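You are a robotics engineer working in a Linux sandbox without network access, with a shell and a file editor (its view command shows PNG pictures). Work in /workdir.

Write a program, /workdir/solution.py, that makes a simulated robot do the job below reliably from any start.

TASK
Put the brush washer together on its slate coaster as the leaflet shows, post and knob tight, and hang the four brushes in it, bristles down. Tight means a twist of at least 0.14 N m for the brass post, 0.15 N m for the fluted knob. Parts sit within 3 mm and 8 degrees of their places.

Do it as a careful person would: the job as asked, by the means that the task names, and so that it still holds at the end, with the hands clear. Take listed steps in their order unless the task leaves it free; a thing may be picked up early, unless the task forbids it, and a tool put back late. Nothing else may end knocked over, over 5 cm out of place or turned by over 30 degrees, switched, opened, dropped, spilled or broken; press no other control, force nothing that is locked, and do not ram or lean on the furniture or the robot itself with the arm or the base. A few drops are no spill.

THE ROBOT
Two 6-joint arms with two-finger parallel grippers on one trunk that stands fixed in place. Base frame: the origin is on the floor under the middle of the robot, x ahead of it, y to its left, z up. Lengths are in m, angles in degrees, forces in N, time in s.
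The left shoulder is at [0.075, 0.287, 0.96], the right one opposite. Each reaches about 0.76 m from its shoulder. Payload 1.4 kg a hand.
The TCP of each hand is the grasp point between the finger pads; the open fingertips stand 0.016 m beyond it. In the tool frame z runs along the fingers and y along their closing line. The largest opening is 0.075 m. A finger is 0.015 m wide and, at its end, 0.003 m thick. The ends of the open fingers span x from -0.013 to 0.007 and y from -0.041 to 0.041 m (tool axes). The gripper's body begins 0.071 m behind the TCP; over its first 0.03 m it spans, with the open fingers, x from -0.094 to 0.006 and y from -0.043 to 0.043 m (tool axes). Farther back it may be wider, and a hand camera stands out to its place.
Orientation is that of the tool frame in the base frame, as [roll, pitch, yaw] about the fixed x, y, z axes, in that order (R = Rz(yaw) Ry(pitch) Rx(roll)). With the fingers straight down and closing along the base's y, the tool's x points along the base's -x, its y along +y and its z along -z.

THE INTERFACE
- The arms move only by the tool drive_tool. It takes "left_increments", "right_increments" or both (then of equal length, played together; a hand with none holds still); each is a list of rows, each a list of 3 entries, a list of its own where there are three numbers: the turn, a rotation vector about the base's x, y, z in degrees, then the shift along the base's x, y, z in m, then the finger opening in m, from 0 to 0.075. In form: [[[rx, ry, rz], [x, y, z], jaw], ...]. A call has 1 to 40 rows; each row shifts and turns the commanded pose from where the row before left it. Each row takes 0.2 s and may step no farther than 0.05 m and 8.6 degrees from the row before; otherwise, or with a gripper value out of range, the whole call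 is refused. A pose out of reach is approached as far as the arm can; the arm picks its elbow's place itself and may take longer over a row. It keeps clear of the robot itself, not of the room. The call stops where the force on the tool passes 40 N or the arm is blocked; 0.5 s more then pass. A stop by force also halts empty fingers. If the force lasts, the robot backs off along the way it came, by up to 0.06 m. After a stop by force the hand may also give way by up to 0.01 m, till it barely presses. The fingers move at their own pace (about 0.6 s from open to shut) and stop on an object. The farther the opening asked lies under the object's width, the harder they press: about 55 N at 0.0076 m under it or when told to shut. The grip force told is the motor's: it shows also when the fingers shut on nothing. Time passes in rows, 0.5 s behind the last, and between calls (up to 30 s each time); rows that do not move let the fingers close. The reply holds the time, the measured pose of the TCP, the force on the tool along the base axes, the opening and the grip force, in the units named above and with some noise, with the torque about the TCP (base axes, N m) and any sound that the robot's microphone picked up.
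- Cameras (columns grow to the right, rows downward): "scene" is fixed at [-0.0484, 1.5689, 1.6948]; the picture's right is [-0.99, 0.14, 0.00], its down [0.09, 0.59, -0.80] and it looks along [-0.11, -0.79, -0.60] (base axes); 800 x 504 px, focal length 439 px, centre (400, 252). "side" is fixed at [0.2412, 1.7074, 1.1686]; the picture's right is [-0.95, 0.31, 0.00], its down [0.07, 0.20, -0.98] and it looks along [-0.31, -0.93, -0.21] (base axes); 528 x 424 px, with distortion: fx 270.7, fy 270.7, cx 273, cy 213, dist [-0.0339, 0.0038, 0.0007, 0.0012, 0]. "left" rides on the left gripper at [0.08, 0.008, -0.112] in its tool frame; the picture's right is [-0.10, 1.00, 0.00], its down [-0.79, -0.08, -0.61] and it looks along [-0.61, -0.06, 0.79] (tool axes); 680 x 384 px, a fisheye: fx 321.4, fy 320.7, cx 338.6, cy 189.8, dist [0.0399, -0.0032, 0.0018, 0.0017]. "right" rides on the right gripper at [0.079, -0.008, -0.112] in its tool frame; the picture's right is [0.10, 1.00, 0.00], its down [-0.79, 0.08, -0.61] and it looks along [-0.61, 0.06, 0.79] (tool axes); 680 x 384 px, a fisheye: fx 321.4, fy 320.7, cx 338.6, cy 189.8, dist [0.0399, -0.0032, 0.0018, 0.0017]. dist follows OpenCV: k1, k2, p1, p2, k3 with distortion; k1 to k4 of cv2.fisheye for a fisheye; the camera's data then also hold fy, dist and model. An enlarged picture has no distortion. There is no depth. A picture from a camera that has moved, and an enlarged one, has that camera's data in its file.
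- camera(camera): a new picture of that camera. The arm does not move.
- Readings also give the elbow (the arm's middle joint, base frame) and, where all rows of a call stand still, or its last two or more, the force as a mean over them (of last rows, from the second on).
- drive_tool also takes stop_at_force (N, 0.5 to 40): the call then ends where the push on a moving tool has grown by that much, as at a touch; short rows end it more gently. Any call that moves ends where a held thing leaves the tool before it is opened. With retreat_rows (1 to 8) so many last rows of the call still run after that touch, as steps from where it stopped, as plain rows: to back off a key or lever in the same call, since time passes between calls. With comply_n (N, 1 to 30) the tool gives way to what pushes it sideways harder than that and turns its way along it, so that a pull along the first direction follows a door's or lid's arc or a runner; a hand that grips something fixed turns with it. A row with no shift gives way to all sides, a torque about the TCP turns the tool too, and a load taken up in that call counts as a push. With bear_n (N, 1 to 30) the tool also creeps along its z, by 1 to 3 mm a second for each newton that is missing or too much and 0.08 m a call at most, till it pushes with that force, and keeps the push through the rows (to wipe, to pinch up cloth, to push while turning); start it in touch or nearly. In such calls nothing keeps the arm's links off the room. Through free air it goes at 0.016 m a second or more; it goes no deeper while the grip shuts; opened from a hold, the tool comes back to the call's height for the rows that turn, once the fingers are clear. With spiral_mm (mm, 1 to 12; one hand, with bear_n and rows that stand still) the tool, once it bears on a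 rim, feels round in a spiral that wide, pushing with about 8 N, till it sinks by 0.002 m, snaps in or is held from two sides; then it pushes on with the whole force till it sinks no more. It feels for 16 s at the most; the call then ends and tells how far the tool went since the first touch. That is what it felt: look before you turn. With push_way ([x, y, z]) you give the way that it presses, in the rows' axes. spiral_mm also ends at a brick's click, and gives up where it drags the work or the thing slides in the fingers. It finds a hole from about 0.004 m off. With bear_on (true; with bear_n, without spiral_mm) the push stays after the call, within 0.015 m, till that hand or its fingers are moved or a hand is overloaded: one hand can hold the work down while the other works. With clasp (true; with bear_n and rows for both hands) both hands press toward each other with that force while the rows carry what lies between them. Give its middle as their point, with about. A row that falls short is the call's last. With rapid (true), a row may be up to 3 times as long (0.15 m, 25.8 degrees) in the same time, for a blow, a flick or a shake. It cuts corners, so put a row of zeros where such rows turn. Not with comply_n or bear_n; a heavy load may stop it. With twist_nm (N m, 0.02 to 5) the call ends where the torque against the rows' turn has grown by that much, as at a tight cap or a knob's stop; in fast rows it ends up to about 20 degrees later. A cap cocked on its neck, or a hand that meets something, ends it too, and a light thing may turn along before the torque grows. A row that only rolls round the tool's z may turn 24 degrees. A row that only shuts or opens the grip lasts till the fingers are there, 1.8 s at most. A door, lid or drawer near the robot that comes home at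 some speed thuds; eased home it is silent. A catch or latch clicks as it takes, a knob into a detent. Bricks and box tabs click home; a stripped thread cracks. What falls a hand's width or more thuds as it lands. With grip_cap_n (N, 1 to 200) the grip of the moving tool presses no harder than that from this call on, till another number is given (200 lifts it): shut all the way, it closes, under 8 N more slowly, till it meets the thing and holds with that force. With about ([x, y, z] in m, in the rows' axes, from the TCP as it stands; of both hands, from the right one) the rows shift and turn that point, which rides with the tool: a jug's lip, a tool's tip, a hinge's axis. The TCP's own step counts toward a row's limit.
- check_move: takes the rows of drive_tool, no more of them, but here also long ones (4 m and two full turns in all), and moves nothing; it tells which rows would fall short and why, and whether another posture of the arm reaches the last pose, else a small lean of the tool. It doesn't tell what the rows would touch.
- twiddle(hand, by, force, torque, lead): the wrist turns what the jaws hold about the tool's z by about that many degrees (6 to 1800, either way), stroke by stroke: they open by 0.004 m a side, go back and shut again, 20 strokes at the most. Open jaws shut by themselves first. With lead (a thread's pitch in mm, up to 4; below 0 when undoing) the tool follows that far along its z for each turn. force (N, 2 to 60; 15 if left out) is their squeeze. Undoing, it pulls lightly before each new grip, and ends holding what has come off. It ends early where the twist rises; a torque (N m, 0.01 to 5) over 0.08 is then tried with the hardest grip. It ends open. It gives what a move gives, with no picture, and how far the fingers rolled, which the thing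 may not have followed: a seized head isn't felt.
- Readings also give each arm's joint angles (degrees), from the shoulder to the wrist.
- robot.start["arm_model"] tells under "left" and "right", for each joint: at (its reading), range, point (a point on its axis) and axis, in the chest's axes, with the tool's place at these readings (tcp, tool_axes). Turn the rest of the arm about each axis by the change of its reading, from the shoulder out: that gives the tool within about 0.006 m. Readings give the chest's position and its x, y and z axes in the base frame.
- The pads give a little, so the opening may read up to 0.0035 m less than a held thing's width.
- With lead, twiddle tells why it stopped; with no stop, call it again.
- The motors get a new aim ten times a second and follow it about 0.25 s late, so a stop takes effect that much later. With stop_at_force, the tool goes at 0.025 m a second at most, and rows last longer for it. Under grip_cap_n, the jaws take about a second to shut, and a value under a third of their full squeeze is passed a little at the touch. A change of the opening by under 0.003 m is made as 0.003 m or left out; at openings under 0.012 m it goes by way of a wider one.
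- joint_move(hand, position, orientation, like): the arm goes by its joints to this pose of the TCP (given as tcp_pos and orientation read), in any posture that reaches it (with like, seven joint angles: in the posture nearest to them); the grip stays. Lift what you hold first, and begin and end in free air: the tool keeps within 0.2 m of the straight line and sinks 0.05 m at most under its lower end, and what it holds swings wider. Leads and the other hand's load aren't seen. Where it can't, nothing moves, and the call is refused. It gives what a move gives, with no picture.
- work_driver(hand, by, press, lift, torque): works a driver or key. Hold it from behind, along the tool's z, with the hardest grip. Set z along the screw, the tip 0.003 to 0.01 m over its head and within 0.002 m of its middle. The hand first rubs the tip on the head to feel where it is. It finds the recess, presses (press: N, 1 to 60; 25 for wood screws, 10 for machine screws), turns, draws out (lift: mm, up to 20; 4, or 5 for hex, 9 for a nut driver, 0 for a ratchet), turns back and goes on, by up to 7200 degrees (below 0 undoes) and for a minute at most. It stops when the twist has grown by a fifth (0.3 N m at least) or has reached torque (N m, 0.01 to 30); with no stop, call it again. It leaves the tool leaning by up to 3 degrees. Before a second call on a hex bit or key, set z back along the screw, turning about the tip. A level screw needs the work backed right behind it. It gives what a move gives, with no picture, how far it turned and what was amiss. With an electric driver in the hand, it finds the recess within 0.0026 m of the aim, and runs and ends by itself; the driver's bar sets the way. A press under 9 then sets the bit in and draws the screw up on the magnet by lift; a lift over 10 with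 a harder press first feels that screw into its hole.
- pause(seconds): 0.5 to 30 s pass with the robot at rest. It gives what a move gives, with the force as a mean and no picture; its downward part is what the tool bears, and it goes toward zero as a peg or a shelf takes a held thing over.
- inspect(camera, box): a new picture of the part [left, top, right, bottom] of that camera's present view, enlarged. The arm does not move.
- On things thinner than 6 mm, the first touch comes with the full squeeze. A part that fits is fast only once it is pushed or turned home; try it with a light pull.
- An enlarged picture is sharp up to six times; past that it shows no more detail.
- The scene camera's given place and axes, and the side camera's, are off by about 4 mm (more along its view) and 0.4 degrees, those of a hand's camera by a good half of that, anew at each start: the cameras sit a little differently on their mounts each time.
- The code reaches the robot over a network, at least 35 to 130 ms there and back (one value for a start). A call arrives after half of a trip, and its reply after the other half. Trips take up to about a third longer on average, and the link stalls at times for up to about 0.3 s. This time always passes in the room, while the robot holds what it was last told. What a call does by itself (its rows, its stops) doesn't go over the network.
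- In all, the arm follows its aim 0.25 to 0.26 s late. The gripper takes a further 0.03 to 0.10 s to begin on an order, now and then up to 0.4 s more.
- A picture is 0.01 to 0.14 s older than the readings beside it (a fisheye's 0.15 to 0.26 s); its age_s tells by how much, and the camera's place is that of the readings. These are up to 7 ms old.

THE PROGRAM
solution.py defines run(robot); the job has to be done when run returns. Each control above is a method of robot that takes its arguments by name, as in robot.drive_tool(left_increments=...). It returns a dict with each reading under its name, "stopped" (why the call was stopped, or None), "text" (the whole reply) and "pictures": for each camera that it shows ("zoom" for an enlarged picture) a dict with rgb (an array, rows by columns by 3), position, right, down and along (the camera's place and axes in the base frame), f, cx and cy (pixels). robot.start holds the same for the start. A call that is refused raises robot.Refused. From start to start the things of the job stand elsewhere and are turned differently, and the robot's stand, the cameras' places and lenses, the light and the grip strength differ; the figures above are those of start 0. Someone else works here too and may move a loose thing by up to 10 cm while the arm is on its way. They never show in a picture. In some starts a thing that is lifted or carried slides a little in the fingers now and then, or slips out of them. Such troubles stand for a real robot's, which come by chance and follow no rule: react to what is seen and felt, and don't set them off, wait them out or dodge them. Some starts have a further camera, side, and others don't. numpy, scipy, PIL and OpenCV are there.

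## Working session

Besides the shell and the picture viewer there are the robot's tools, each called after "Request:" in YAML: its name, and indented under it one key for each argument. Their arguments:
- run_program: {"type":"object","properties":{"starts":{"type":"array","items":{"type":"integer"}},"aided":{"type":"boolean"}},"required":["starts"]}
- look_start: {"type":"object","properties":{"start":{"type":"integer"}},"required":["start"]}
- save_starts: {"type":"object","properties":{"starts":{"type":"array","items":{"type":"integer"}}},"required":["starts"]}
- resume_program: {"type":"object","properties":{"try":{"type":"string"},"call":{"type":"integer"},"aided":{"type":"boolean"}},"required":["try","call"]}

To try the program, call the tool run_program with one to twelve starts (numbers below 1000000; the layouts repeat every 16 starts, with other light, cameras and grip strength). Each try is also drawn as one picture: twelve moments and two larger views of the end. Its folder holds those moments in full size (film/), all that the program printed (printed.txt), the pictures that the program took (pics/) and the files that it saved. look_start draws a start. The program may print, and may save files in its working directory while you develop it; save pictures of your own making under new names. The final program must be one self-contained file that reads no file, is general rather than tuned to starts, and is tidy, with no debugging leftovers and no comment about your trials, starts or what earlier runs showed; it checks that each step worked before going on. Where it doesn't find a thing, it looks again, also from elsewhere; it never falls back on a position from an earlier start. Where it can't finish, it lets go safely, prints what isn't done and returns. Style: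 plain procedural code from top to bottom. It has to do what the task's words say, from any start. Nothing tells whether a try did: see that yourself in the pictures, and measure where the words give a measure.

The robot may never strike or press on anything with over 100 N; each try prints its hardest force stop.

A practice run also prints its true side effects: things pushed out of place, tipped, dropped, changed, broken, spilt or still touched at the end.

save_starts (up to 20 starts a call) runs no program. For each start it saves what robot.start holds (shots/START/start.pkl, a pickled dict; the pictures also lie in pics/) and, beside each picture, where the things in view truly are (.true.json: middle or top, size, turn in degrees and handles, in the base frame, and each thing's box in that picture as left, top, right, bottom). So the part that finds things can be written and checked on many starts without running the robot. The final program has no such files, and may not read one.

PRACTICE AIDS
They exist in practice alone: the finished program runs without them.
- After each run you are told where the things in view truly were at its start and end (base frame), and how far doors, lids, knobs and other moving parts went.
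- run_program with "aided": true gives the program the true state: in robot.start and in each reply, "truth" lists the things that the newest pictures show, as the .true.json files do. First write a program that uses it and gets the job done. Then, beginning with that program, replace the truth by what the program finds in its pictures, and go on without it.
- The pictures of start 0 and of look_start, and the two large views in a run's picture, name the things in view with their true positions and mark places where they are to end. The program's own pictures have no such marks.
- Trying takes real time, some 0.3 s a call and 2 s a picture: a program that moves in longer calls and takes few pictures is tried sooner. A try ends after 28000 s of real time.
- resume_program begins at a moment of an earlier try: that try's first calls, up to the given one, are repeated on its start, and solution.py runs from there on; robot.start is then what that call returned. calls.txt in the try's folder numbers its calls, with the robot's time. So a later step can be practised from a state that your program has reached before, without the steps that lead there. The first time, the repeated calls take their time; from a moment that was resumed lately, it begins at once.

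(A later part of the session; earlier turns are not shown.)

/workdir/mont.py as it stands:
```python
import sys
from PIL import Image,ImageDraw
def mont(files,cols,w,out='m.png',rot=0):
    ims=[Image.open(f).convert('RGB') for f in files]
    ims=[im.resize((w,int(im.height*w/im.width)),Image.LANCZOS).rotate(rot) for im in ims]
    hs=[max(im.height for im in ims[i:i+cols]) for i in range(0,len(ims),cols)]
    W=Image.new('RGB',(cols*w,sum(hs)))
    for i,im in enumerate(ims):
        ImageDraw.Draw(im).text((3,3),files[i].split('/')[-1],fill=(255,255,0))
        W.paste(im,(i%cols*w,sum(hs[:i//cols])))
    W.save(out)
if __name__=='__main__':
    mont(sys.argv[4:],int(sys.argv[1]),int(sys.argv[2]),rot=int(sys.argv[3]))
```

```bash
cd /workdir && ls -la . src dev runs && cat src/10_geometry.py
```

```text
.:
total 6048
drwxr-xr-x  8 agent agent    4096 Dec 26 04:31 .
drwxr-xr-x 22 root  root     4096 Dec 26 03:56 ..
-rw-r--r--  1 agent agent     456 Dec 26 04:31 build.py
-rw-r--r--  1 agent agent    3147 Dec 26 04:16 calib1.py
-rw-r--r--  1 agent agent    2858 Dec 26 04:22 calib2.py
drwxr-xr-x  2 agent agent    4096 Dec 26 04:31 dev
-rw-r--r--  1 agent agent    3323 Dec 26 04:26 finger.py
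-rw-r--r--  1 agent agent    1197 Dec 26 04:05 kin_explore.py
-rw-r--r--  1 agent agent     725 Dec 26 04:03 lay.py
-rw-r--r--  1 agent agent   34845 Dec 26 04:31 lib.py
-rw-r--r--  1 agent agent    9339 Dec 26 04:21 lib0.py
-rw-r--r--  1 agent agent 1279384 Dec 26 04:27 m.png
-rw-r--r--  1 agent agent 2167185 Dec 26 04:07 m2.png
-rw-r--r--  1 agent agent 2579589 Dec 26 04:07 m3.png
-rw-r--r--  1 agent agent     630 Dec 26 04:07 mont.py
drwxr-xr-x  2 agent agent    4096 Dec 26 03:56 pics
drwxr-xr-x 11 agent agent    4096 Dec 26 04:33 runs
-rw-r--r--  1 agent agent    2846 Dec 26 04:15 shape.py
-rw-r--r--  1 agent agent    1068 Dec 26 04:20 shape2.py
drwxr-xr-x 18 agent agent    4096 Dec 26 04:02 shots
-rw-r--r--  1 agent agent   34845 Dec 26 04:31 solution.py
drwxr-xr-x  2 agent agent    4096 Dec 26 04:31 src
drwxr-xr-x  3 agent agent    4096 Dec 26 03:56 start0
-rw-r--r--  1 agent agent     718 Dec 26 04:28 t.py

dev:
total 32
drwxr-xr-x 2 agent agent 4096 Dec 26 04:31 .
drwxr-xr-x 8 agent agent 4096 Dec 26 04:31 ..
-rw-r--r-- 1 agent agent 1988 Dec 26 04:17 base0.py
-rw-r--r-- 1 agent agent 1183 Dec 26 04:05 kin0.py
-rw-r--r-- 1 agent agent 1504 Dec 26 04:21 models0.py
-rw-r--r-- 1 agent agent 4664 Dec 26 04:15 vis0.py
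-rw-r--r-- 1 agent agent 1998 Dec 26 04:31 x1.py

runs:
total 44
drwxr-xr-x 11 agent agent 4096 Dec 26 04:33 .
drwxr-xr-x  8 agent agent 4096 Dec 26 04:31 ..
drwxr-xr-x  4 agent agent 4096 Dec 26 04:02 002_start0
drwxr-xr-x  4 agent agent 4096 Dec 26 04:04 003_start0
drwxr-xr-x  4 agent agent 4096 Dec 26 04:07 004_start0
drwxr-xr-x  4 agent agent 4096 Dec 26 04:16 005_start0
drwxr-xr-x  4 agent agent 4096 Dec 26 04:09 005_start4
drwxr-xr-x  4 agent agent 4096 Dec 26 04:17 005_start9
drwxr-xr-x  4 agent agent 4096 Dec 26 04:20 006_start10
drwxr-xr-x  4 agent agent 4096 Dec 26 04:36 007_start12
drwxr-xr-x  4 agent agent 4096 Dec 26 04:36 007_start4

src:
total 52
drwxr-xr-x 2 agent agent  4096 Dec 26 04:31 .
drwxr-xr-x 8 agent agent  4096 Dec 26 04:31 ..
-rw-r--r-- 1 agent agent  5965 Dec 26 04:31 10_geometry.py
-rw-r--r-- 1 agent agent  4782 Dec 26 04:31 20_filter.py
-rw-r--r-- 1 agent agent  7609 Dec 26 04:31 30_shapes.py
-rw-r--r-- 1 agent agent 10127 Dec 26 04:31 40_vision.py
-rw-r--r-- 1 agent agent  2455 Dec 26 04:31 50_motion.py
-rw-r--r-- 1 agent agent  1907 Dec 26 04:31 90_dev.py
"""Puts the brush washer together on its coaster and hangs the four brushes in it.

The hand cameras measure every part by fitting its outline.  One Kalman filter holds the poses of the
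parts together with the errors of both arms and cameras, so each picture also calibrates the robot.
Lengths are in metres and angles in degrees, but for the part drawings, which are in millimetres.
"""
import itertools

import cv2
import numpy as np
from scipy.spatial import ConvexHull

MM = 0.001
TABLE = 0.74
UP = np.array([0.0, 0.0, 1.0])
SIDE = {"left": 1, "right": -1}
OTHER = {"left": "right", "right": "left"}
S = {}


class Trouble(Exception):
    """A step could not be done."""


# ---------------------------------------------------------------- geometry

def vec(*values):
    return np.array(values, float)


def norm(v):
    return float(np.linalg.norm(v))


def unit(v):
    return np.asarray(v) / (norm(v) + 1e-12)


def skew(v):
    return np.array([[0, -v[2], v[1]], [v[2], 0, -v[0]], [-v[1], v[0], 0]])


def rot(v):
    return cv2.Rodrigues(np.asarray(v, float))[0]


def rotvec(R):
    v = vec(R[2, 1] - R[1, 2], R[0, 2] - R[2, 0], R[1, 0] - R[0, 1]) / 2
    if np.trace(R) < 0:
        return cv2.Rodrigues(np.ascontiguousarray(R))[0].ravel()
    return unit(v) * np.arctan2(norm(v), (np.trace(R) - 1) / 2) if norm(v) > 1e-6 else v


def rx(a):
    return rot([np.radians(a), 0, 0])


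def ry(a):
    return rot([0, np.radians(a), 0])


def rz(a):
    return rot([0, 0, np.radians(a)])


def frame(R=np.eye(3), p=(0, 0, 0)):
    T = np.eye(4)
    T[:3, :3], T[:3, 3] = R, p
    return T


def shift(x=0.0, y=0.0, z=0.0):
    return frame(p=(x, y, z))


def inv(T):
    return frame(T[:3, :3].T, -T[:3, :3].T @ T[:3, 3])


def apply(T, points):
    return np.asarray(points) @ T[:3, :3].T + T[:3, 3]


def expo(y):
    return frame(rot(y[:3]), y[3:])


def logo(T):
    return np.append(rotvec(T[:3, :3]), T[:3, 3])


def adjoint(T):
    A = np.zeros((6, 6))
    A[:3, :3] = A[3:, 3:] = T[:3, :3]
    A[3:, :3] = skew(T[:3, 3]) @ T[:3, :3]
    return A


def turn_about(point, R):
    return frame(R, point - R @ point)


def swing(a, b):
    """The shortest turn that takes direction a to direction b."""
    axis = np.cross(a, b)
    return rot(unit(axis) * np.arctan2(norm(axis), np.dot(a, b)))


def angle(a, b):
    return float(np.degrees(np.arctan2(norm(np.cross(a, b)), np.dot(a, b))))


def heading(v):
    return float(np.degrees(np.arctan2(v[1], v[0])))


def wrap(a, period=360):
    return (a + period / 2) % period - period / 2


def between(A, B, t):
    R = rot(t * rotvec(B[:3, :3] @ A[:3, :3].T)) @ A[:3, :3]
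    return frame(R, A[:3, 3] + t * (B[:3, 3] - A[:3, 3]))


def spread(degrees, millimetres):
    """Standard deviations of a pose, from one number or three for its turn and for its place."""
    return np.append(np.radians(degrees) * np.ones(3), np.asarray(millimetres) * MM * np.ones(3))


# ---------------------------------------------------------------- the arm

DOWN = np.diag([-1.0, 1.0, -1.0])
LOW = vec(-148, -88, 2, -88, 2, -118)
HIGH = vec(173, 118, 175, 88, 178, 118)
UPPER_ARM, FOREARM, WRIST_DROP, HAND = 0.264, vec(0.245, 0, 0.06), 0.074, vec(0.044, 0, 0.1663)
FOREARM_RISE = heading(FOREARM[[0, 2]])


def arm_base(hand):
    return vec(0.06, 0.3 * SIDE[hand], 0.96)


def azimuth(hand, point):
    return heading(point - arm_base(hand))


def attitude(yaw, tilt):
    """Fingers down, then tipped forward by tilt and turned to point along yaw."""
    return rz(yaw) @ ry(-tilt) @ DOWN


def chain(hand, q):
    """A point and the axis of each joint, and the pose of the tool."""
    side = SIDE[hand]
    R1 = rz(-side * q[0])
    R2, R3, R4 = R1 @ ry(q[1]), R1 @ ry(q[1] + q[2] - 90), R1 @ ry(q[1] + q[2] + q[3] - 180)
    R5 = R4 @ rx(side * (q[4] - 90))
    R6 = R5 @ rz(side * q[5]) @ DOWN
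    shoulder = arm_base(hand) + 0.02 * R1[:, 0]
    elbow = shoulder + UPPER_ARM * R2[:, 2]
    wrist = elbow + R3 @ FOREARM
    centre = wrist - WRIST_DROP * R4[:, 2]
    points = np.array([arm_base(hand), shoulder, elbow, wrist, centre, centre])
    axes = np.array([-side * UP, R1[:, 1], R1[:, 1], R1[:, 1], side * R4[:, 0], side * R5[:, 2]])
    return points, axes, frame(R6, centre + R6 @ HAND)


def joints(hand, T):
    """The joint angles for a pose of the tool; out of reach, those of the stretched arm."""
    side = SIDE[hand]
    centre = apply(T, -HAND) - arm_base(hand)
    back = rz(-heading(centre))
    M = back @ T[:3, :3] @ DOWN
    pitch, lean, roll = np.degrees([np.arctan2(M[0, 2], M[2, 2]), np.arcsin(np.clip(-M[1, 2], -1, 1)),
                                    np.arctan2(M[1, 0], M[1, 1])])
    wrist = back @ centre + WRIST_DROP * ry(pitch)[:, 2] - vec(0.02, 0, 0)
    fore = norm(FOREARM)
    bend = np.arccos(np.clip((wrist @ wrist - UPPER_ARM ** 2 - fore ** 2) / (2 * UPPER_ARM * fore), -1, 1))
    q2 = np.degrees(np.arctan2(wrist[0], wrist[2])
                    - np.arctan2(fore * np.sin(bend), UPPER_ARM + fore * np.cos(bend)))
    q3 = np.degrees(bend) + FOREARM_RISE
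    return vec(-side * heading(centre), q2, q3, pitch + 180 - q2 - q3, 90 + side * lean, side * roll)


def slack(hand, T):
    """How many degrees the arm keeps from its joint limits and from awkward postures at this pose."""
    q = joints(hand, T)
    return min((q - LOW).min(), (HIGH - q).min(), q[2] - FOREARM_RISE - 14, 162 - q[2], 72 - abs(q[4] - 90),
               q[1] + 45)


def weight_torques(points, axes, T):
    """Roughly what each joint bears of the arm's weight, in N m."""
    centres = np.array([(points[1] + points[2]) / 2, (points[2] + points[3]) / 2, points[3], points[4],
                        apply(T, vec(-0.039, 0, -0.086))])
    masses = vec(1.47, 0.98, 0.46, 0.35, 0.7)
    torques = np.zeros(6)
    for j in range(1, 6):
        lever = masses[j - 1:] @ (centres[j - 1:] - points[j])
        torques[j] = 9.81 * (lever[0] * axes[j][1] - lever[1] * axes[j][0])
    return torques
```

```bash
cd /workdir && cat src/20_filter.py src/30_shapes.py
```

```text
# ---------------------------------------------------------------- what is known of arms and things

OFFSET, PLAY, SAG, GAIN, BASE, FLANGE = (slice(i, i + 6) for i in range(0, 36, 6))
PLAY_SPREAD = np.radians([0.17, 0.1, 0.1, 0.15, 0.25, 0.25])
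ARM_SPREAD = np.concatenate([np.radians([0.8, 0.7, 0.8, 2.5, 2.2, 2.0]), PLAY_SPREAD,
                             np.radians([0, 0.08, 0.25, 0.6, 0.8, 0]), np.radians(np.full(6, 0.35)),
                             spread([0.4, 1.0, 0.4], [10, 8, 5]), spread(0.8, 2)])
MID_POSTURE, MID_TORQUE = vec(0, 30, 90, 50, 90, 0), vec(0, 9, 5.4, 0.5, 0, 0)
THINGS = {}


def new_states(sigma):
    n = len(S["x"])
    S["x"] = np.append(S["x"], np.zeros(len(sigma)))
    S["P"] = np.pad(S["P"], (0, len(sigma)))
    S["P"][n:, n:] = np.diag(sigma ** 2)
    return slice(n, n + len(sigma))


def true_tool(hand, read):
    """Where the tool truly is when it reads so, and how that depends on the arm's states."""
    x = S["x"][S[hand]["states"]]
    q = joints(hand, read)
    points, axes, nominal = chain(hand, q)
    load, bend = weight_torques(points, axes, nominal) - MID_TORQUE, np.radians(q - MID_POSTURE)
    points, axes, T = chain(hand, q + np.degrees(x[OFFSET] + x[PLAY] + x[SAG] * load + x[GAIN] * bend))
    base = frame(p=arm_base(hand))
    mounting = base @ expo(x[BASE]) @ inv(base)
    T = mounting @ T @ inv(nominal) @ read @ expo(x[FLANGE])
    screws = adjoint(mounting) @ np.hstack([axes, np.cross(points, axes)]).T
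    return T, np.hstack([screws, screws, screws * load, screws * bend, adjoint(base), adjoint(T)])


def reading_for(hand, T):
    """What the tool reads when it truly is at T."""
    read = T
    for _ in range(4):
        read = read @ inv(true_tool(hand, read)[0]) @ T
    return read


def pose_and_slopes(name):
    J = np.zeros((6, len(S["x"])))
    if name is None:
        return np.eye(4), J
    if name in SIDE:
        T, J[:, S[name]["states"]] = true_tool(name, S[name]["read"])
        return T, J
    thing = THINGS[name]
    T, J = pose_and_slopes(thing["on"])
    T = T @ thing["at"] @ expo(S["x"][thing["states"]])
    J[:, thing["states"]] += adjoint(T)
    return T, J


def pose(name):
    return pose_and_slopes(name)[0]


def put(name, on, at, sigma):
    """Forgets where a thing was and takes it to sit at a pose on another (None: the room)."""
    if name not in THINGS:
        THINGS[name] = {"states": new_states(sigma)}
    k = THINGS[name]["states"]
    THINGS[name].update(on=on, at=at)
    S["x"][k] = S["P"][k, :] = S["P"][:, k] = 0
    S["P"][k, k] = np.diag(sigma ** 2)


def attach(name, on):
    """From now on the thing moves with another; what is known of its pose is kept."""
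    (T, J), (carrier, carrier_slopes) = pose_and_slopes(name), pose_and_slopes(on)
    k = THINGS[name]["states"]
    F = np.eye(len(S["x"]))
    F[k] = adjoint(inv(T)) @ (J - carrier_slopes)
    S["P"] = F @ S["P"] @ F.T
    S["x"][k] = 0
    THINGS[name].update(on=on, at=inv(carrier) @ T)


def loosen(name, sigma, about=None):
    """Allows for the thing having moved, by sigma in its own axes or in those of the pose about."""
    k = THINGS[name]["states"]
    A = np.eye(6) if about is None else adjoint(inv(pose(name)) @ about)
    S["P"][k, k] += (A * sigma ** 2) @ A.T


def relative(names, viewer):
    """The poses of things in a viewer's frame and their slopes, each in the thing's own axes."""
    V, viewer_slopes = pose_and_slopes(viewer)
    both = [pose_and_slopes(name) for name in names]
    return [inv(V) @ T for T, _ in both], np.vstack([adjoint(inv(T)) @ (J - viewer_slopes) for T, J in both])


def fuse(names, viewer, measured, floor, left):
    """Takes in relative poses that were fitted under the filter's own prior, widened by floor."""
    before = S["x"].copy()
    for _ in range(3):
        expected, G = relative(names, viewer)
        prior = G @ S["P"] @ G.T + floor
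        gain = np.linalg.solve(prior, G @ S["P"]).T
        miss = np.concatenate([logo(inv(a) @ b) for a, b in zip(expected, measured)])
        S["x"] = before + gain @ (miss + G @ (S["x"] - before))
    P = S["P"] - gain @ (prior - left) @ gain.T
    S["P"] = (P + P.T) / 2


def note_reading(hand, read):
    """A joint that moves may take up its play anew, and the model holds less well far from where it was."""
    arm = S[hand]
    moved = abs(joints(hand, read) - joints(hand, arm["read"]))
    kept = np.exp(-np.maximum(moved - 0.05, 0) / 1.5 - moved.max() / 15)
    k = np.arange(len(S["x"]))[arm["states"]]
    play = k[PLAY]
    S["x"][play] *= kept
    S["P"][play, :] *= kept[:, None]
    S["P"][:, play] *= kept
    S["P"][play, play] += PLAY_SPREAD ** 2 * (1 - kept ** 2)
    S["P"][k, k] += (ARM_SPREAD * 0.03) ** 2 * min(moved.max() / 60, 1)
    arm["read"] = read


# ---------------------------------------------------------------- drawings of the parts (mm)

def turned(profile, tubes, x=0, y=0, smooth=()):
    """A turned part: the corners (radius, height) of its profile, and tubes (inner, outer, foot, top) as its body."""
    return {"circles": [(x, y, r, z) for i, (r, z) in enumerate(profile) if i not in smooth],
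            "cones": [(x, y, *a, *b) for a, b in zip(profile, profile[1:]) if b[1] > a[1]],
            "tubes": [(x, y, *tube) for tube in tubes], "lines": []}


def joined(*shapes):
    return {key: [item for shape in shapes for item in shape.get(key, [])]
            for key in ("circles", "cones", "tubes", "lines")}


def stud(foot, top):
    return turned([(4, foot), (4, top - 10.7), (4, top - 1.6), (3, top)], [(0, 4, foot, top - 1.6), (0, 3, foot, top)])


def hexagon(radius, foot, top):
    corners = [(radius * np.cos(a), radius * np.sin(a)) for a in np.radians(np.arange(7) * 60)]
    return {"lines": [((*a, top), (*b, top)) for a, b in zip(corners, corners[1:])]
            + [((*a, foot), (*b, foot)) for a, b in zip(corners, corners[1:])]
            + [((*a, foot), (*a, top)) for a in corners[:6]], "tubes": [(0, 0, 0, radius * 0.93, foot, top)]}


RINGS = [(28, 0), (0, 28), (-28, 0), (0, -28)]
SHAPES = {
    "coaster": turned([(68, 1), (68, 16), (66, 23), (49, 23), (47, 16)],
                      [(0, 68, 0, 16), (49, 66, 0, 23)]),
    "pot": joined(turned([(46, 1.8), (46, 56), (43, 56), (43, 4)], [(43, 46, 0, 56), (0, 46, 0, 4)]), stud(4, 55)),
    "sieve": turned([(40.5, 0), (40.5, 9), (9, 9), (9, 40), (4.5, 40)], [(0, 40.5, 0, 9), (4.5, 9, 0, 40)]),
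    "post": joined(hexagon(9.24, 0, 52), stud(52, 85)),
    "block": {"circles": [(0, 0, 11, 24)], "cones": [], "lines": [], "tubes": [(0, 0, 11, 25, 0, 24)]},
    "holder": joined(turned([(11, 0), (11, 22), (4.5, 22)], [(4.5, 11, 0, 22)], smooth=[0]),
                     *[turned([(10.5, 0), (10.5, 10), (6, 10)], [(5.5, 10.5, 0, 10)], x, y) for x, y in RINGS],
                     {"tubes": [(x * 0.52, y * 0.52, 0, 5, 0, 9) for x, y in RINGS]}),
    "knob": turned([(13, 0), (13, 13), (12, 17)], [(0, 13, 0, 13), (0, 12, 0, 17)]),
    "brush": turned([(0.5, 0), (3.65, 12), (3.8, 22.5), (4.55, 53), (4.55, 76), (6.4, 76), (6.4, 115), (4, 166)],
                    [(0, 3.7, 12, 53), (0, 4.55, 53, 76), (0, 6.4, 76, 115), (0, 5, 115, 140), (0, 4, 140, 170)],
                    smooth=[0, 1, 6, 7]),
}
FINGER_CORNERS = np.array([[5.3, 2.7, 15.8], [5.7, 7.5, -12], [5.7, 20, -42], [4.7, 0.2, 15.9], [-6.7, 0.1, 15.1],
                           [-25.1, 0.4, -7.7], [-53.6, 2.7, -38]])
FINGER_EDGES = [(0, 1), (1, 2), (3, 4), (4, 5), (5, 6), (0, 3)]
FINGER_BLOCKS = [[(x, y, z) for z, back, thick in levels for x in (6.8, back) for y in (-0.7, thick)]
                 for levels in (((17, -7.5, 3.6), (-12, -31, 8.5)), ((-12, -31, 8.5), (-42, -61, 22)),
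                                ((-42, -61, 22), (-72, -96, 26)))]
BODY_BLOCKS = [list(itertools.product((-95, 7), (-45, 45), (-84, -58))),
               list(itertools.product((-76, -12), (-32, 32), (-200, -84)))]
FINGER_FACES = [np.unique(ConvexHull(block).equations.round(6), axis=0) for block in FINGER_BLOCKS]
BODY_FACES = [np.unique(ConvexHull(block).equations.round(6), axis=0) for block in BODY_BLOCKS]


def kind(name):
    return name.split()[0]


def shape_of(name):
    if kind(name) == "fingers":
        half = S[THINGS[name]["on"]]["width"] / MM / 2
        return joined({"lines": [tuple((FINGER_CORNERS[i] + [0, half, 0]) * [1, side, 1] for i in edge)
                                 for side in (1, -1) for edge in FINGER_EDGES]})
    return SHAPES[kind(name)]


def outline(shape, eye, step):
    """Points and tangents along the edges of a shape and along its sides as seen from eye."""
    points, tangents, lines = [], [], list(shape["lines"])
    for x, y, r, z in shape["circles"]:
        a = np.linspace(0, 2 * np.pi, int(max(8, 2 * np.pi * r / step)), endpoint=False)
        points.append(np.stack([x + r * np.cos(a), y + r * np.sin(a), z + 0 * a], 1))
        tangents.append(np.stack([-np.sin(a), np.cos(a), 0 * a], 1))
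    for x, y, r0, z0, r1, z1 in shape["cones"]:
        cosine = (r0 + (r1 - r0) / (z1 - z0) * (eye[2] - z0)) / (np.hypot(eye[0] - x, eye[1] - y) + 1e-9)
        if abs(cosine) < 1:
            for a in np.arctan2(eye[1] - y, eye[0] - x) + np.arccos(cosine) * vec(-1, 1):
                lines.append([(x + r * np.cos(a), y + r * np.sin(a), z) for r, z in ((r0, z0), (r1, z1))])
    for a, b in lines:
        way = np.subtract(b, a)
        count = int(max(1, norm(way) / step))
        points.append(a + np.outer((np.arange(count) + 0.5) / count, way))
        tangents.append(np.tile(unit(way), (count, 1)))
    return np.concatenate(points), np.concatenate(tangents)


def behind_tubes(tubes, points, eye, shrink):
    ray = eye - points
    rise = np.where(abs(ray[:, 2]) < 1e-9, 1e-9, ray[:, 2])
    flat = ray[:, 0] ** 2 + ray[:, 1] ** 2 + 1e-9
    hidden = np.zeros(len(points), bool)
    for x, y, inner, outer, foot, top in tubes:
        ends = (foot + shrink - points[:, 2]) / rise, (top - shrink - points[:, 2]) / rise
        px, py = points[:, 0] - x, points[:, 1] - y
        nearest = -(px * ray[:, 0] + py * ray[:, 1]) / flat
        miss = (px * px + py * py) / flat - nearest ** 2
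        half = np.sqrt(np.maximum((outer - shrink) ** 2 / flat - miss, 0))
        enter = np.maximum(np.maximum(np.minimum(*ends), 0), nearest - half)
        leave = np.minimum(np.minimum(np.maximum(*ends), 1), nearest + half)
        half = np.sqrt(np.maximum((inner + shrink) ** 2 / flat - miss, 0)) if inner else -1
        hidden |= (leave > enter) & ((enter < nearest - half) | (leave > nearest + half))
    return hidden


def behind_block(faces, points, eye):
    height, slope = points @ faces[:, :3].T + faces[:, 3], (eye - points) @ faces[:, :3].T + 1e-12
    enter = np.where(slope < 0, -height / slope, 0).max(1)
    leave = np.where(slope > 0, -height / slope, 1).min(1)
    return np.minimum(leave, 1) > np.maximum(enter, 0)


def behind_hand(points, eye, width):
    """Which points a hand hides; all in its tool frame, in mm."""
    hidden = np.zeros(len(points), bool)
    for faces in BODY_FACES:
        hidden |= behind_block(faces, points, eye)
    for side, faces in itertools.product((1, -1), FINGER_FACES):
        hidden |= behind_block(faces, *(v * [1, side, 1] - [0, width / 2, 0] for v in (points, eye)))
    return hidden


def visible_outline(name, scene, step):
    """The part of a thing's outline that nothing hides; scene holds all poses in the camera's frame."""
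    Z, shape = scene[name], shape_of(name)
    eye = inv(Z)[:3, 3] / MM
    points, tangents = outline(shape, eye, step)
    if kind(name) == "fingers":
        inner = abs(points[:, 1]) < abs(points[:, 1]).min() + 3
        shown = ~inner | (points[:, 2] > 15.5) | ((points[:, 1] - eye[1]) * np.sign(points[:, 1]) > 3)
        return points[shown] * MM, tangents[shown]
    shown = ~behind_tubes(shape["tubes"], points, eye, 0.35)
    points, tangents = points[shown], tangents[shown]
    for other, Y in scene.items():
        if other != name and len(points):
            local = apply(inv(Y) @ Z, points * MM) / MM, inv(Y)[:3, 3] / MM
            if kind(other) == "fingers":
                shown = ~behind_hand(*local, S[THINGS[other]["on"]]["width"] / MM)
            else:
                shown = ~behind_tubes(shape_of(other)["tubes"], *local, 0.2)
            points, tangents = points[shown], tangents[shown]
    return points * MM, tangents
```

```bash
cd /workdir && cat src/40_vision.py src/50_motion.py src/90_dev.py dev/x1.py build.py
```

```text
# ---------------------------------------------------------------- measuring in pictures

def pixels(pic, points):
    """Where points of the camera's frame fall in its picture."""
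    if pic.get("model") == "fisheye":
        r = np.hypot(points[..., 0], points[..., 1]) + 1e-12
        t, k = np.arctan2(r, points[..., 2]), pic["dist"]
        scale = t * np.polyval([k[3], k[2], k[1], k[0], 1], t * t) / r
    else:
        scale = 1 / np.maximum(points[..., 2], 1e-3)
    return np.stack([pic["cx"] - 0.5 + pic["f"] * scale * points[..., 0],
                     pic["cy"] - 0.5 + pic.get("fy", pic["f"]) * scale * points[..., 1]], -1)


def inside(pic, u, border=4):
    return ((u > border) & (u < vec(*pic["rgb"].shape[1::-1]) - 1 - border)).all(-1)


def sample(image, u, how=cv2.INTER_LINEAR):
    u = u.astype(np.float32)
    return cv2.remap(image, u[..., 0], u[..., 1], how)


def prepared(pic):
    """Adds the picture's log brightness, its grain, and a field that tells which way its edges run."""
    pic = dict(pic)
    pic["log"] = cv2.GaussianBlur(np.log(pic["rgb"].astype(np.float32) + 20), (0, 0), 0.9)
    gx, gy = cv2.Sobel(pic["log"], -1, 1, 0) / 8, cv2.Sobel(pic["log"], -1, 0, 1) / 8
    xx, xy, yy = (gx * gx).sum(2), (gx * gy).sum(2), (gy * gy).sum(2)
    pic["grain"] = max(0.004, float(np.sqrt(np.median(xx + yy))))
    pic["field"] = np.dstack([xx - yy, 2 * xy]) / (xx + yy + (3 * pic["grain"]) ** 2)[..., None]
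    return pic


def projected(pic, Z, points, tangents):
    """Pixels and normals of the outline points in the picture, and their slopes by the thing's pose."""
    seen = apply(Z, points)
    u = pixels(pic, seen)
    keep = inside(pic, u) & (seen[:, 2] > 0.01)
    seen, u, points, tangents = seen[keep], u[keep], points[keep], tangents[keep]
    D = np.stack([(pixels(pic, seen + 1e-5 * Z[:3, i]) - u) / 1e-5 for i in range(3)], -1)
    along = np.einsum("nij,nj->ni", D, tangents)
    normals = along[:, ::-1] * [-1, 1] / (np.linalg.norm(along, axis=1, keepdims=True) + 1e-9)
    return u, normals, np.concatenate([np.cross(points[:, None], D), D], -1)


def edge_votes(field, u, normals):
    v = sample(field, u)
    return v[..., 0] * (normals[:, 0] ** 2 - normals[:, 1] ** 2) + v[..., 1] * 2 * normals[:, 0] * normals[:, 1]


def nearest_edges(pic, u, normals, reach):
    """How far along each normal the likeliest edge lies, and how far it can be trusted."""
    steps = np.arange(-np.ceil(reach) - 2, np.ceil(reach) + 2.01, 0.5)
    along = normals[:, ::-1] * [1, -1]
    strips = [sample(pic["log"], (u + side * along)[:, None] + steps[:, None] * normals[:, None], cv2.INTER_CUBIC)
              for side in (-1.5, 0, 1.5)]
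    profile = sum(strips) / 3
    slope, steps = np.linalg.norm(profile[:, 2:] - profile[:, :-2], axis=2), steps[2:-2]
    a, b, c = slope[:, :-2], slope[:, 1:-1], slope[:, 2:]
    merit = ((b >= a) & (b > c)) * b / (b + 6 * pic["grain"]) * np.exp(-(steps / reach) ** 2)
    pick = np.arange(len(u)), merit.argmax(1)
    a, b, c = a[pick], b[pick], c[pick]
    trust = (merit[pick] > 0) * b ** 4 / (b ** 4 + (1.8 * pic["grain"]) ** 4)
    return (steps[pick[1]] + 0.25 * (a - c) / np.minimum(a - 2 * b + c, -1e-9)) * (trust > 0), trust


def rough_fit(pic, u, normals, slopes, prior):
    """Searches the few ways in which the outline may lie far off; gives the step and what stays open."""
    values, vectors = np.linalg.eigh(prior)
    root = vectors * np.sqrt(np.maximum(values, 0))
    _, size, ways = np.linalg.svd(np.einsum("ni,nij->nj", normals, slopes) @ root / np.sqrt(len(u)), False)
    count = min(3, int((size > 1.2).sum()))
    if count == 0:
        return np.zeros(6), 0.0
    few = slice(None, None, len(u) // 250 + 1)
    ways, step = root @ ways[:count].T, max(1.0, (np.prod(7 * size[:count]) / 12000) ** (1 / count))
    best, span = np.zeros(count), 3.5 * size[:count]
    for _ in range(2):
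        axes = [np.arange(-np.ceil(s / step), np.ceil(s / step) + 1) * step / k for s, k in zip(span, size)]
        grid = best + np.stack(np.meshgrid(*axes), -1).reshape(-1, count)
        moved = u[few] + np.einsum("nij,gj->gni", slopes[few] @ ways, grid)
        votes = edge_votes(cv2.GaussianBlur(pic["field"], (0, 0), 0.9 * step), moved, normals[few]).mean(1)
        best = grid[(votes * np.exp(-0.02 * (grid ** 2).sum(1))).argmax()]
        span, step = np.full(count, 2 * step), max(1.0, step / 2.5)
    return ways @ best, step + (size[count] if count < len(size) else 0)


def fit(pic, names, scene, prior):
    """Fits the outlines of things together; gives their poses, what doubt is left, and how well each matches."""
    scene, start = dict(scene), [scene[name] for name in names]
    blocks = [slice(6 * i, 6 * i + 6) for i in range(len(names))]
    y, doubt, reach = np.zeros(len(prior)), prior, 0.0
    zoom = pic["f"] / 321

    def place():
        for name, Z, k in zip(names, start, blocks):
            scene[name] = Z @ expo(y[k])

    def outline_in_picture(name):
        step = norm(scene[name][:3, 3]) / MM / pic["f"] * (2 + 0.6 * zoom)
        return visible_outline(name, scene, step)

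    for name, k in zip(names, blocks):
        u, normals, slopes = projected(pic, scene[name], *outline_in_picture(name))
        if len(u) > 15:
            step, vague = rough_fit(pic, u, normals, slopes, doubt[k, k])
            A = np.einsum("ni,nij->nj", normals, slopes) / np.sqrt(len(u)) / 2
            gain = doubt[:, k] @ np.linalg.inv(np.eye(6) + A.T @ A @ doubt[k, k]) @ A.T @ A
            y = y + doubt[:, k] @ np.linalg.solve(doubt[k, k], step)
            doubt, reach = doubt - gain @ doubt[k], max(reach, vague)
            place()
    last = 1.2 + 0.15 * zoom
    first = min(12, last + 1 + 1.5 * reach)
    for turn, reach in enumerate(np.append(np.geomspace(first, last, 7), [last, last])):
        if turn % 4 == 0:
            outlines = [outline_in_picture(name) for name in names]
        rows, match = [], {}
        for name, k, line in zip(names, blocks, outlines):
            u, normals, slopes = projected(pic, scene[name], *line)
            off, trust = nearest_edges(pic, u, normals, reach) if len(u) else (np.zeros(0), np.zeros(0))
            A = np.zeros((len(u), len(y)))
            A[:, k] = np.einsum("ni,nij->nj", normals, slopes)
            rows.append((A, off, trust))
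            good = trust * (abs(off) < 0.6 * last)
            match[name] = (float(good.sum() / max(len(u), 1)), len(u))
            pic.setdefault("dev", {})[name] = (u, good)  # dev
        A, off, trust = (np.concatenate(column) for column in zip(*rows))
        step = np.zeros(len(y))
        for _ in range(4):
            weight = trust / (1 + ((off - A @ step) / (0.35 * reach)) ** 2) / (0.6 + 0.15 * zoom) ** 2
            H = A.T @ (A * weight[:, None])
            doubt = prior @ np.linalg.inv(np.eye(len(y)) + H @ prior)
            step = doubt @ (A.T @ (weight * off) + H @ y) - y
        y = y + step
        place()
    return [scene[name] for name in names], doubt, match, float(y @ np.linalg.solve(prior, y))


def scene_from(hand):
    view = inv(pose("camera " + hand))
    return {name: view @ pose(name) for name in THINGS if kind(name) != "camera" and not THINGS[name].get("lost")}


def drawing_error(Z):
    """What a fit may be off by however sharp the picture: a little turn and shift, more along the view."""
    sight = inv(Z)[:3, 3]
    floor = np.diag(spread(0.06, 0.04) ** 2)
    floor[3:, 3:] += np.outer(sight, sight) * 0.002 ** 2
    return floor


def try_fit(hand, pic, names):
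    expected, G = relative(names, "camera " + hand)
    floor = np.zeros((len(G), len(G)))
    for i, Z in enumerate(expected):
        floor[6 * i:6 * i + 6, 6 * i:6 * i + 6] = drawing_error(Z)
    measured, doubt, match, surprise = fit(pic, names, scene_from(hand), G @ S["P"] @ G.T + floor)
    return {"poses": measured, "floor": floor, "doubt": doubt, "match": match, "surprise": surprise}


def measure(hand, pic, names, least=0.45):
    """Updates the filter with those of the things that the picture shows where they may be; gives their names."""
    while names:
        result = try_fit(hand, pic, names)
        match = result["match"]
        show(hand, pic, names, result)  # dev
        worst = min(names, key=lambda name: match[name][0] * (match[name][1] > 25))
        if match[worst][0] >= least and match[worst][1] > 25:
            fuse(names, "camera " + hand, result["poses"], result["floor"], result["doubt"])
            break
        names = [name for name in names if name != worst]
    return names


def camera_pose(pic):
    u, _, vt = np.linalg.svd(np.stack([pic["right"], pic["down"], pic["along"]], 1))
    return frame(u @ vt, pic["position"])


def take_picture(hand, points=None):
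    """The hand camera's whole view, or an enlarged part of it around some points of the room."""
    if points is None:
        pic = S["robot"].camera(camera=hand)["pictures"][hand]
    else:
        u = pixels(S[hand]["lens"], apply(inv(pose("camera " + hand)), points))
        low, high = np.clip(u.min(0), 0, [680, 384]), np.clip(u.max(0), 0, [680, 384])
        size = int(np.clip((high - low).max() + 14, 114, 380))
        corner = np.clip((low + high - size) / 2, 0, vec(680, 384) - size).astype(int)
        pic = S["robot"].inspect(camera=hand, box=[int(v) for v in (*corner, *(corner + size))])["pictures"]["zoom"]
    note_reading(hand, camera_pose(pic) @ inv(S[hand]["mount"]))
    return prepared(pic)


def extent(name, margin=0.0):
    """Points that enclose a thing."""
    shape = shape_of(name)
    a = np.radians(np.arange(0, 360, 45))
    points = [(x + (r + margin) * np.cos(t), y + (r + margin) * np.sin(t), z)
              for x, y, _, r, foot, top in shape["tubes"] for z in (foot - margin, top + margin) for t in a]
    return apply(pose(name), np.array(points) * MM)


def look(hand, names, frame_on=None, margin=4):
    """Measures things in one enlarged picture that is framed on the first of them, or on given points."""
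    return measure(hand, take_picture(hand, extent(names[0], margin) if frame_on is None else frame_on), names)


# ---------------------------------------------------------------- moving

def take_reply(reply):
    S["reply"] = reply
    for hand in SIDE:
        roll, pitch, yaw = reply[hand + "_orientation"]
        note_reading(hand, frame(rz(yaw) @ ry(pitch) @ rx(roll), reply[hand + "_tcp_pos"]))
        S[hand]["width"] = max(0.0, reply[hand + "_gripper_width"])
    return reply


def rows_through(start, poses, jaw, step=0.04, turn=8.0):
    rows = []
    for A, B in zip([start] + poses, poses):
        spin, way = np.degrees(rotvec(B[:3, :3] @ A[:3, :3].T)), B[:3, 3] - A[:3, 3]
        count = int(max(1, np.ceil(norm(way) / step), np.ceil(norm(spin) / turn)))
        rows += [[(spin / count).tolist(), (way / count).tolist(), float(jaw)]] * count
    return rows


def drive(hand, poses, jaw=None, rest=1, step=0.04, turn=8.0, **options):
    """Sends the commanded pose (as it reads) through poses."""
    arm = S[hand]
    arm["jaw"] = arm["jaw"] if jaw is None else jaw
    rows = rows_through(arm["aim"], poses, arm["jaw"], step, turn) + [[[0, 0, 0], [0, 0, 0], float(arm["jaw"])]] * rest
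    arm["aim"] = poses[-1] if poses else arm["aim"]
    for first in range(0, len(rows), 40):
        reply = take_reply(S["robot"].drive_tool(**{hand + "_increments": rows[first:first + 40]}, **options))
        if reply["stopped"]:
            log("stopped", hand, reply["stopped"])  # dev
            arm["aim"] = arm["read"]
            break
    return reply


def begin(robot):
    S.clear()
    THINGS.clear()
    S.update(robot=robot, x=np.zeros(0), P=np.zeros((0, 0)))
    for hand, side in SIDE.items():
        start, pic = robot.start, robot.start["pictures"][hand]
        roll, pitch, yaw = start[hand + "_orientation"]
        read = frame(rz(yaw) @ ry(pitch) @ rx(roll), start[hand + "_tcp_pos"])
        S[hand] = {"states": new_states(ARM_SPREAD), "read": read, "aim": read, "jaw": 0.075, "holds": None,
                   "lens": {key: value for key, value in pic.items() if key != "rgb"},
                   "mount": inv(read) @ camera_pose(pic)}
        along = unit([-0.609, -0.0597 * side, 0.791])
        down = unit(np.cross(along, [-0.0975 * side, 0.9952, 0]))
        mount = frame(np.stack([np.cross(down, along), down, along], 1), [0.0795, 0.0077 * side, -0.1121])
        put("camera " + hand, hand, mount, spread(0.2, [1.5, 1.5, 3.2]))
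        put("fingers " + hand, hand, np.eye(4), np.zeros(6))
    take_reply(robot.start)


import pickle, time
from PIL import Image
np.set_printoptions(precision=2, suppress=True, linewidth=220)
DEV = {"n": 0, "t0": time.time(), "file": None}


def log(*a):
    if DEV["file"] is None:
        DEV["file"] = open("log.txt", "w")
    print("[%4.0f|%4.0f]" % (S.get("reply", {}).get("clock", 0), time.time() - DEV["t0"]), *a, file=DEV["file"], flush=True)


def show(hand, pic, names, result):
    DEV["n"] += 1
    img = ((pic["rgb"] / 255.) ** 0.7 * 255).astype(np.uint8).copy()
    for name in names:
        u, good = pic["dev"][name]
        for p, g in zip(u, good):
            cv2.circle(img, tuple((p * 16).astype(int)), 11, (0, 255, 0) if g > .4 else (255, 0, 255), -1, cv2.LINE_AA, 4)
    Image.fromarray(img[::-1, ::-1]).save("fit%03d.jpg" % DEV["n"], quality=88)
    exp = relative(names, "camera " + hand)[0]
    log("  fit%03d" % DEV["n"], hand, "x%.1f" % (pic["f"] / 321), "sur %.0f" % result["surprise"], " | ".join(
        "%s %.2f/%d d%.1fmm %.1fdeg" % (n, *result["match"][n], norm(a[:3, 3] - b[:3, 3]) / MM, angle(a[:3, 2], b[:3, 2]))
        for n, a, b in zip(names, exp, result["poses"])))


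def truth(word, reply=None):
    return [t for t in (reply or S["robot"].start)["truth"] if word in t["name"]]


def put_truth():
    for name, word in (("coaster", "coaster"), ("pot", "pot"), ("sieve", "sieve"), ("holder", "holder"), ("knob", "knob"), ("post", "brass")):
        t = truth(word)[0]
        put(name, None, frame(rz(t["yaw"] + 30 * (name == "post")), t["centre"][:2] + [t["foot_top_z"][0]]),
            spread([1, 1, 3] if name == "post" else [.05, .05, 2 * (name == "holder")], [1, 1, .1]))
    put("block", "post", shift(z=-0.006), spread(0, 0))
    attach("block", None)
    for i, t in enumerate(truth("wash")):
        R = rz(t["yaw"] + 90) @ ry(90)
        put("brush %d" % i, None, frame(R, np.array(t["centre"]) - R[:, 2] * 0.085), spread([1, 1, 0], 1))
def view_pose(hand, point, R, dist, up=16):
    a = np.radians(37.6 - up)
    return frame(R, point - R @ (vec(-np.sin(a), 0, np.cos(a)) * dist + [0.0795, 0, -0.112]))
def run(robot):
    begin(robot); put_truth()
    h = "left"
    drive("right", [frame(attitude(0, 20), [0.25, -0.45, 1.0])])
    c = pose("pot")[:3, 3] + [0, 0, 0.03]
    T = view_pose(h, c, attitude(azimuth(h, c), 15), 0.24)
    drive(h, [T])
    pic = take_picture(h)
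    measure(h, pic, ["fingers left"])
    measure(h, pic, ["pot", "coaster", "sieve", "holder"])
    measure(h, take_picture(h, apply(pose(h), [[0, .045, .01], [0, -.045, .01]])), ["fingers left"])
    c = pose("coaster")[:3, 3]
    c = pose("sieve")[:3, 3] + [0, 0, 0.02]
    T = view_pose(h, c, attitude(azimuth(h, c), 20), 0.2, 12)
    drive(h, [T @ shift(z=-0.03), T])
    look(h, ["sieve"])
    out = []
    def rec(tag, pic=True):
        r = S["reply"]; e = dict(tag=tag, aim=S[h]["aim"], read=S[h]["read"], F=r[h + "_ft_force"], M=r[h + "_wrist_torque"], q=r[h + "_joint angles"], t=r["clock"])
        if pic:
            p = take_picture(h, extent("sieve", 4)); e["read2"] = S[h]["read"]
            loosen("sieve", spread(0.3, 1)); x, P = S["x"].copy(), S["P"].copy()
            res = try_fit(h, p, ["sieve"]); e["Z"] = res["poses"][0]; e["match"] = res["match"]
        out.append(e)
    rec("0")
    for ax in range(3):
        for d in [1.5] * 6 + [-1.5] * 10 + [1.5] * 4:
            drive(h, [frame(p=np.eye(3)[ax] * d * MM) @ S[h]["aim"]]); rec("ax%d" % ax)
    for k in range(4):
        drive(h, [], rest=10); rec("rest", False)
    for k in range(4):
        A = frame(p=np.random.default_rng(k).normal(size=3) * 4 * MM) @ T
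        drive(h, [A]); rec("pre", False)
        q = joints(h, A)
        drive(h, [chain(h, q + s * vec(1, 1, -1, 1.5, 1.5, 1.5))[2] for s in (1, -.8, .65, -.5, .4, -.3, .2, -.1, 0)]); rec("dither")
    pickle.dump(dict(out=out, cam=inv(pose(h)) @ pose("camera left"), sieve=pose("sieve")), open("x.pkl", "wb"))
import sys,glob,re
final=len(sys.argv)>1 and sys.argv[1]=='final'
out=''
files=sorted(glob.glob('src/[0-8]*.py'))
for f in files: out+=open(f).read()
if final:
    out=''.join(l for l in out.splitlines(True) if not l.rstrip().endswith('# dev'))
else:
    out+=open('src/90_dev.py').read()
    for f in sys.argv[1:]: out+='\n\n'+open(f).read()
open('solution.py','w').write(out)
if not final: open('lib.py','w').write(out)
compile(out,'solution.py','exec')
```

```bash
cd /workdir && ls runs/007_start4 | head -30; cat runs/007_start4/log.txt runs/007_start12/log.txt; cat runs/007_start4/printed.txt | head -30; python3 mont.py 2 680 0 runs/007_start4/fit00[1-4].jpg
```

```text
calls.txt
film
film.png
fit001.jpg
fit002.jpg
fit003.jpg
fit004.jpg
log.txt
pics
printed.txt
solution.py
x.pkl
[   3|   6]   fit001 left x1.0 sur 1 fingers left 0.92/258 d1.0mm 0.2deg
[   3|   6]   fit002 left x1.0 sur 17 pot 0.73/500 d12.5mm 4.0deg | coaster 0.77/276 d38.6mm 4.0deg | sieve 0.74/92 d25.2mm 3.9deg | holder 0.78/298 d10.9mm 4.0deg
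[   3|   8]   fit003 left x3.1 sur 10 fingers left 0.85/310 d0.6mm 0.2deg
[   6|  12]   fit004 left x4.1 sur 6 sieve 0.91/745 d2.4mm 0.5deg
[   4|   5]   fit001 left x1.0 sur 4 fingers left 0.96/264 d4.0mm 0.1deg
[   4|   5]   fit002 left x1.0 sur 4 pot 0.77/502 d2.0mm 0.3deg | coaster 0.83/251 d15.7mm 0.3deg | sieve 0.78/180 d8.4mm 0.3deg | holder 0.76/165 d15.5mm 0.3deg
[   4|   7]   fit003 left x3.0 sur 17 fingers left 0.86/314 d0.4mm 0.4deg
[   6|  11]   fit004 left x4.0 sur 3 sieve 0.91/739 d3.7mm 0.5deg
```

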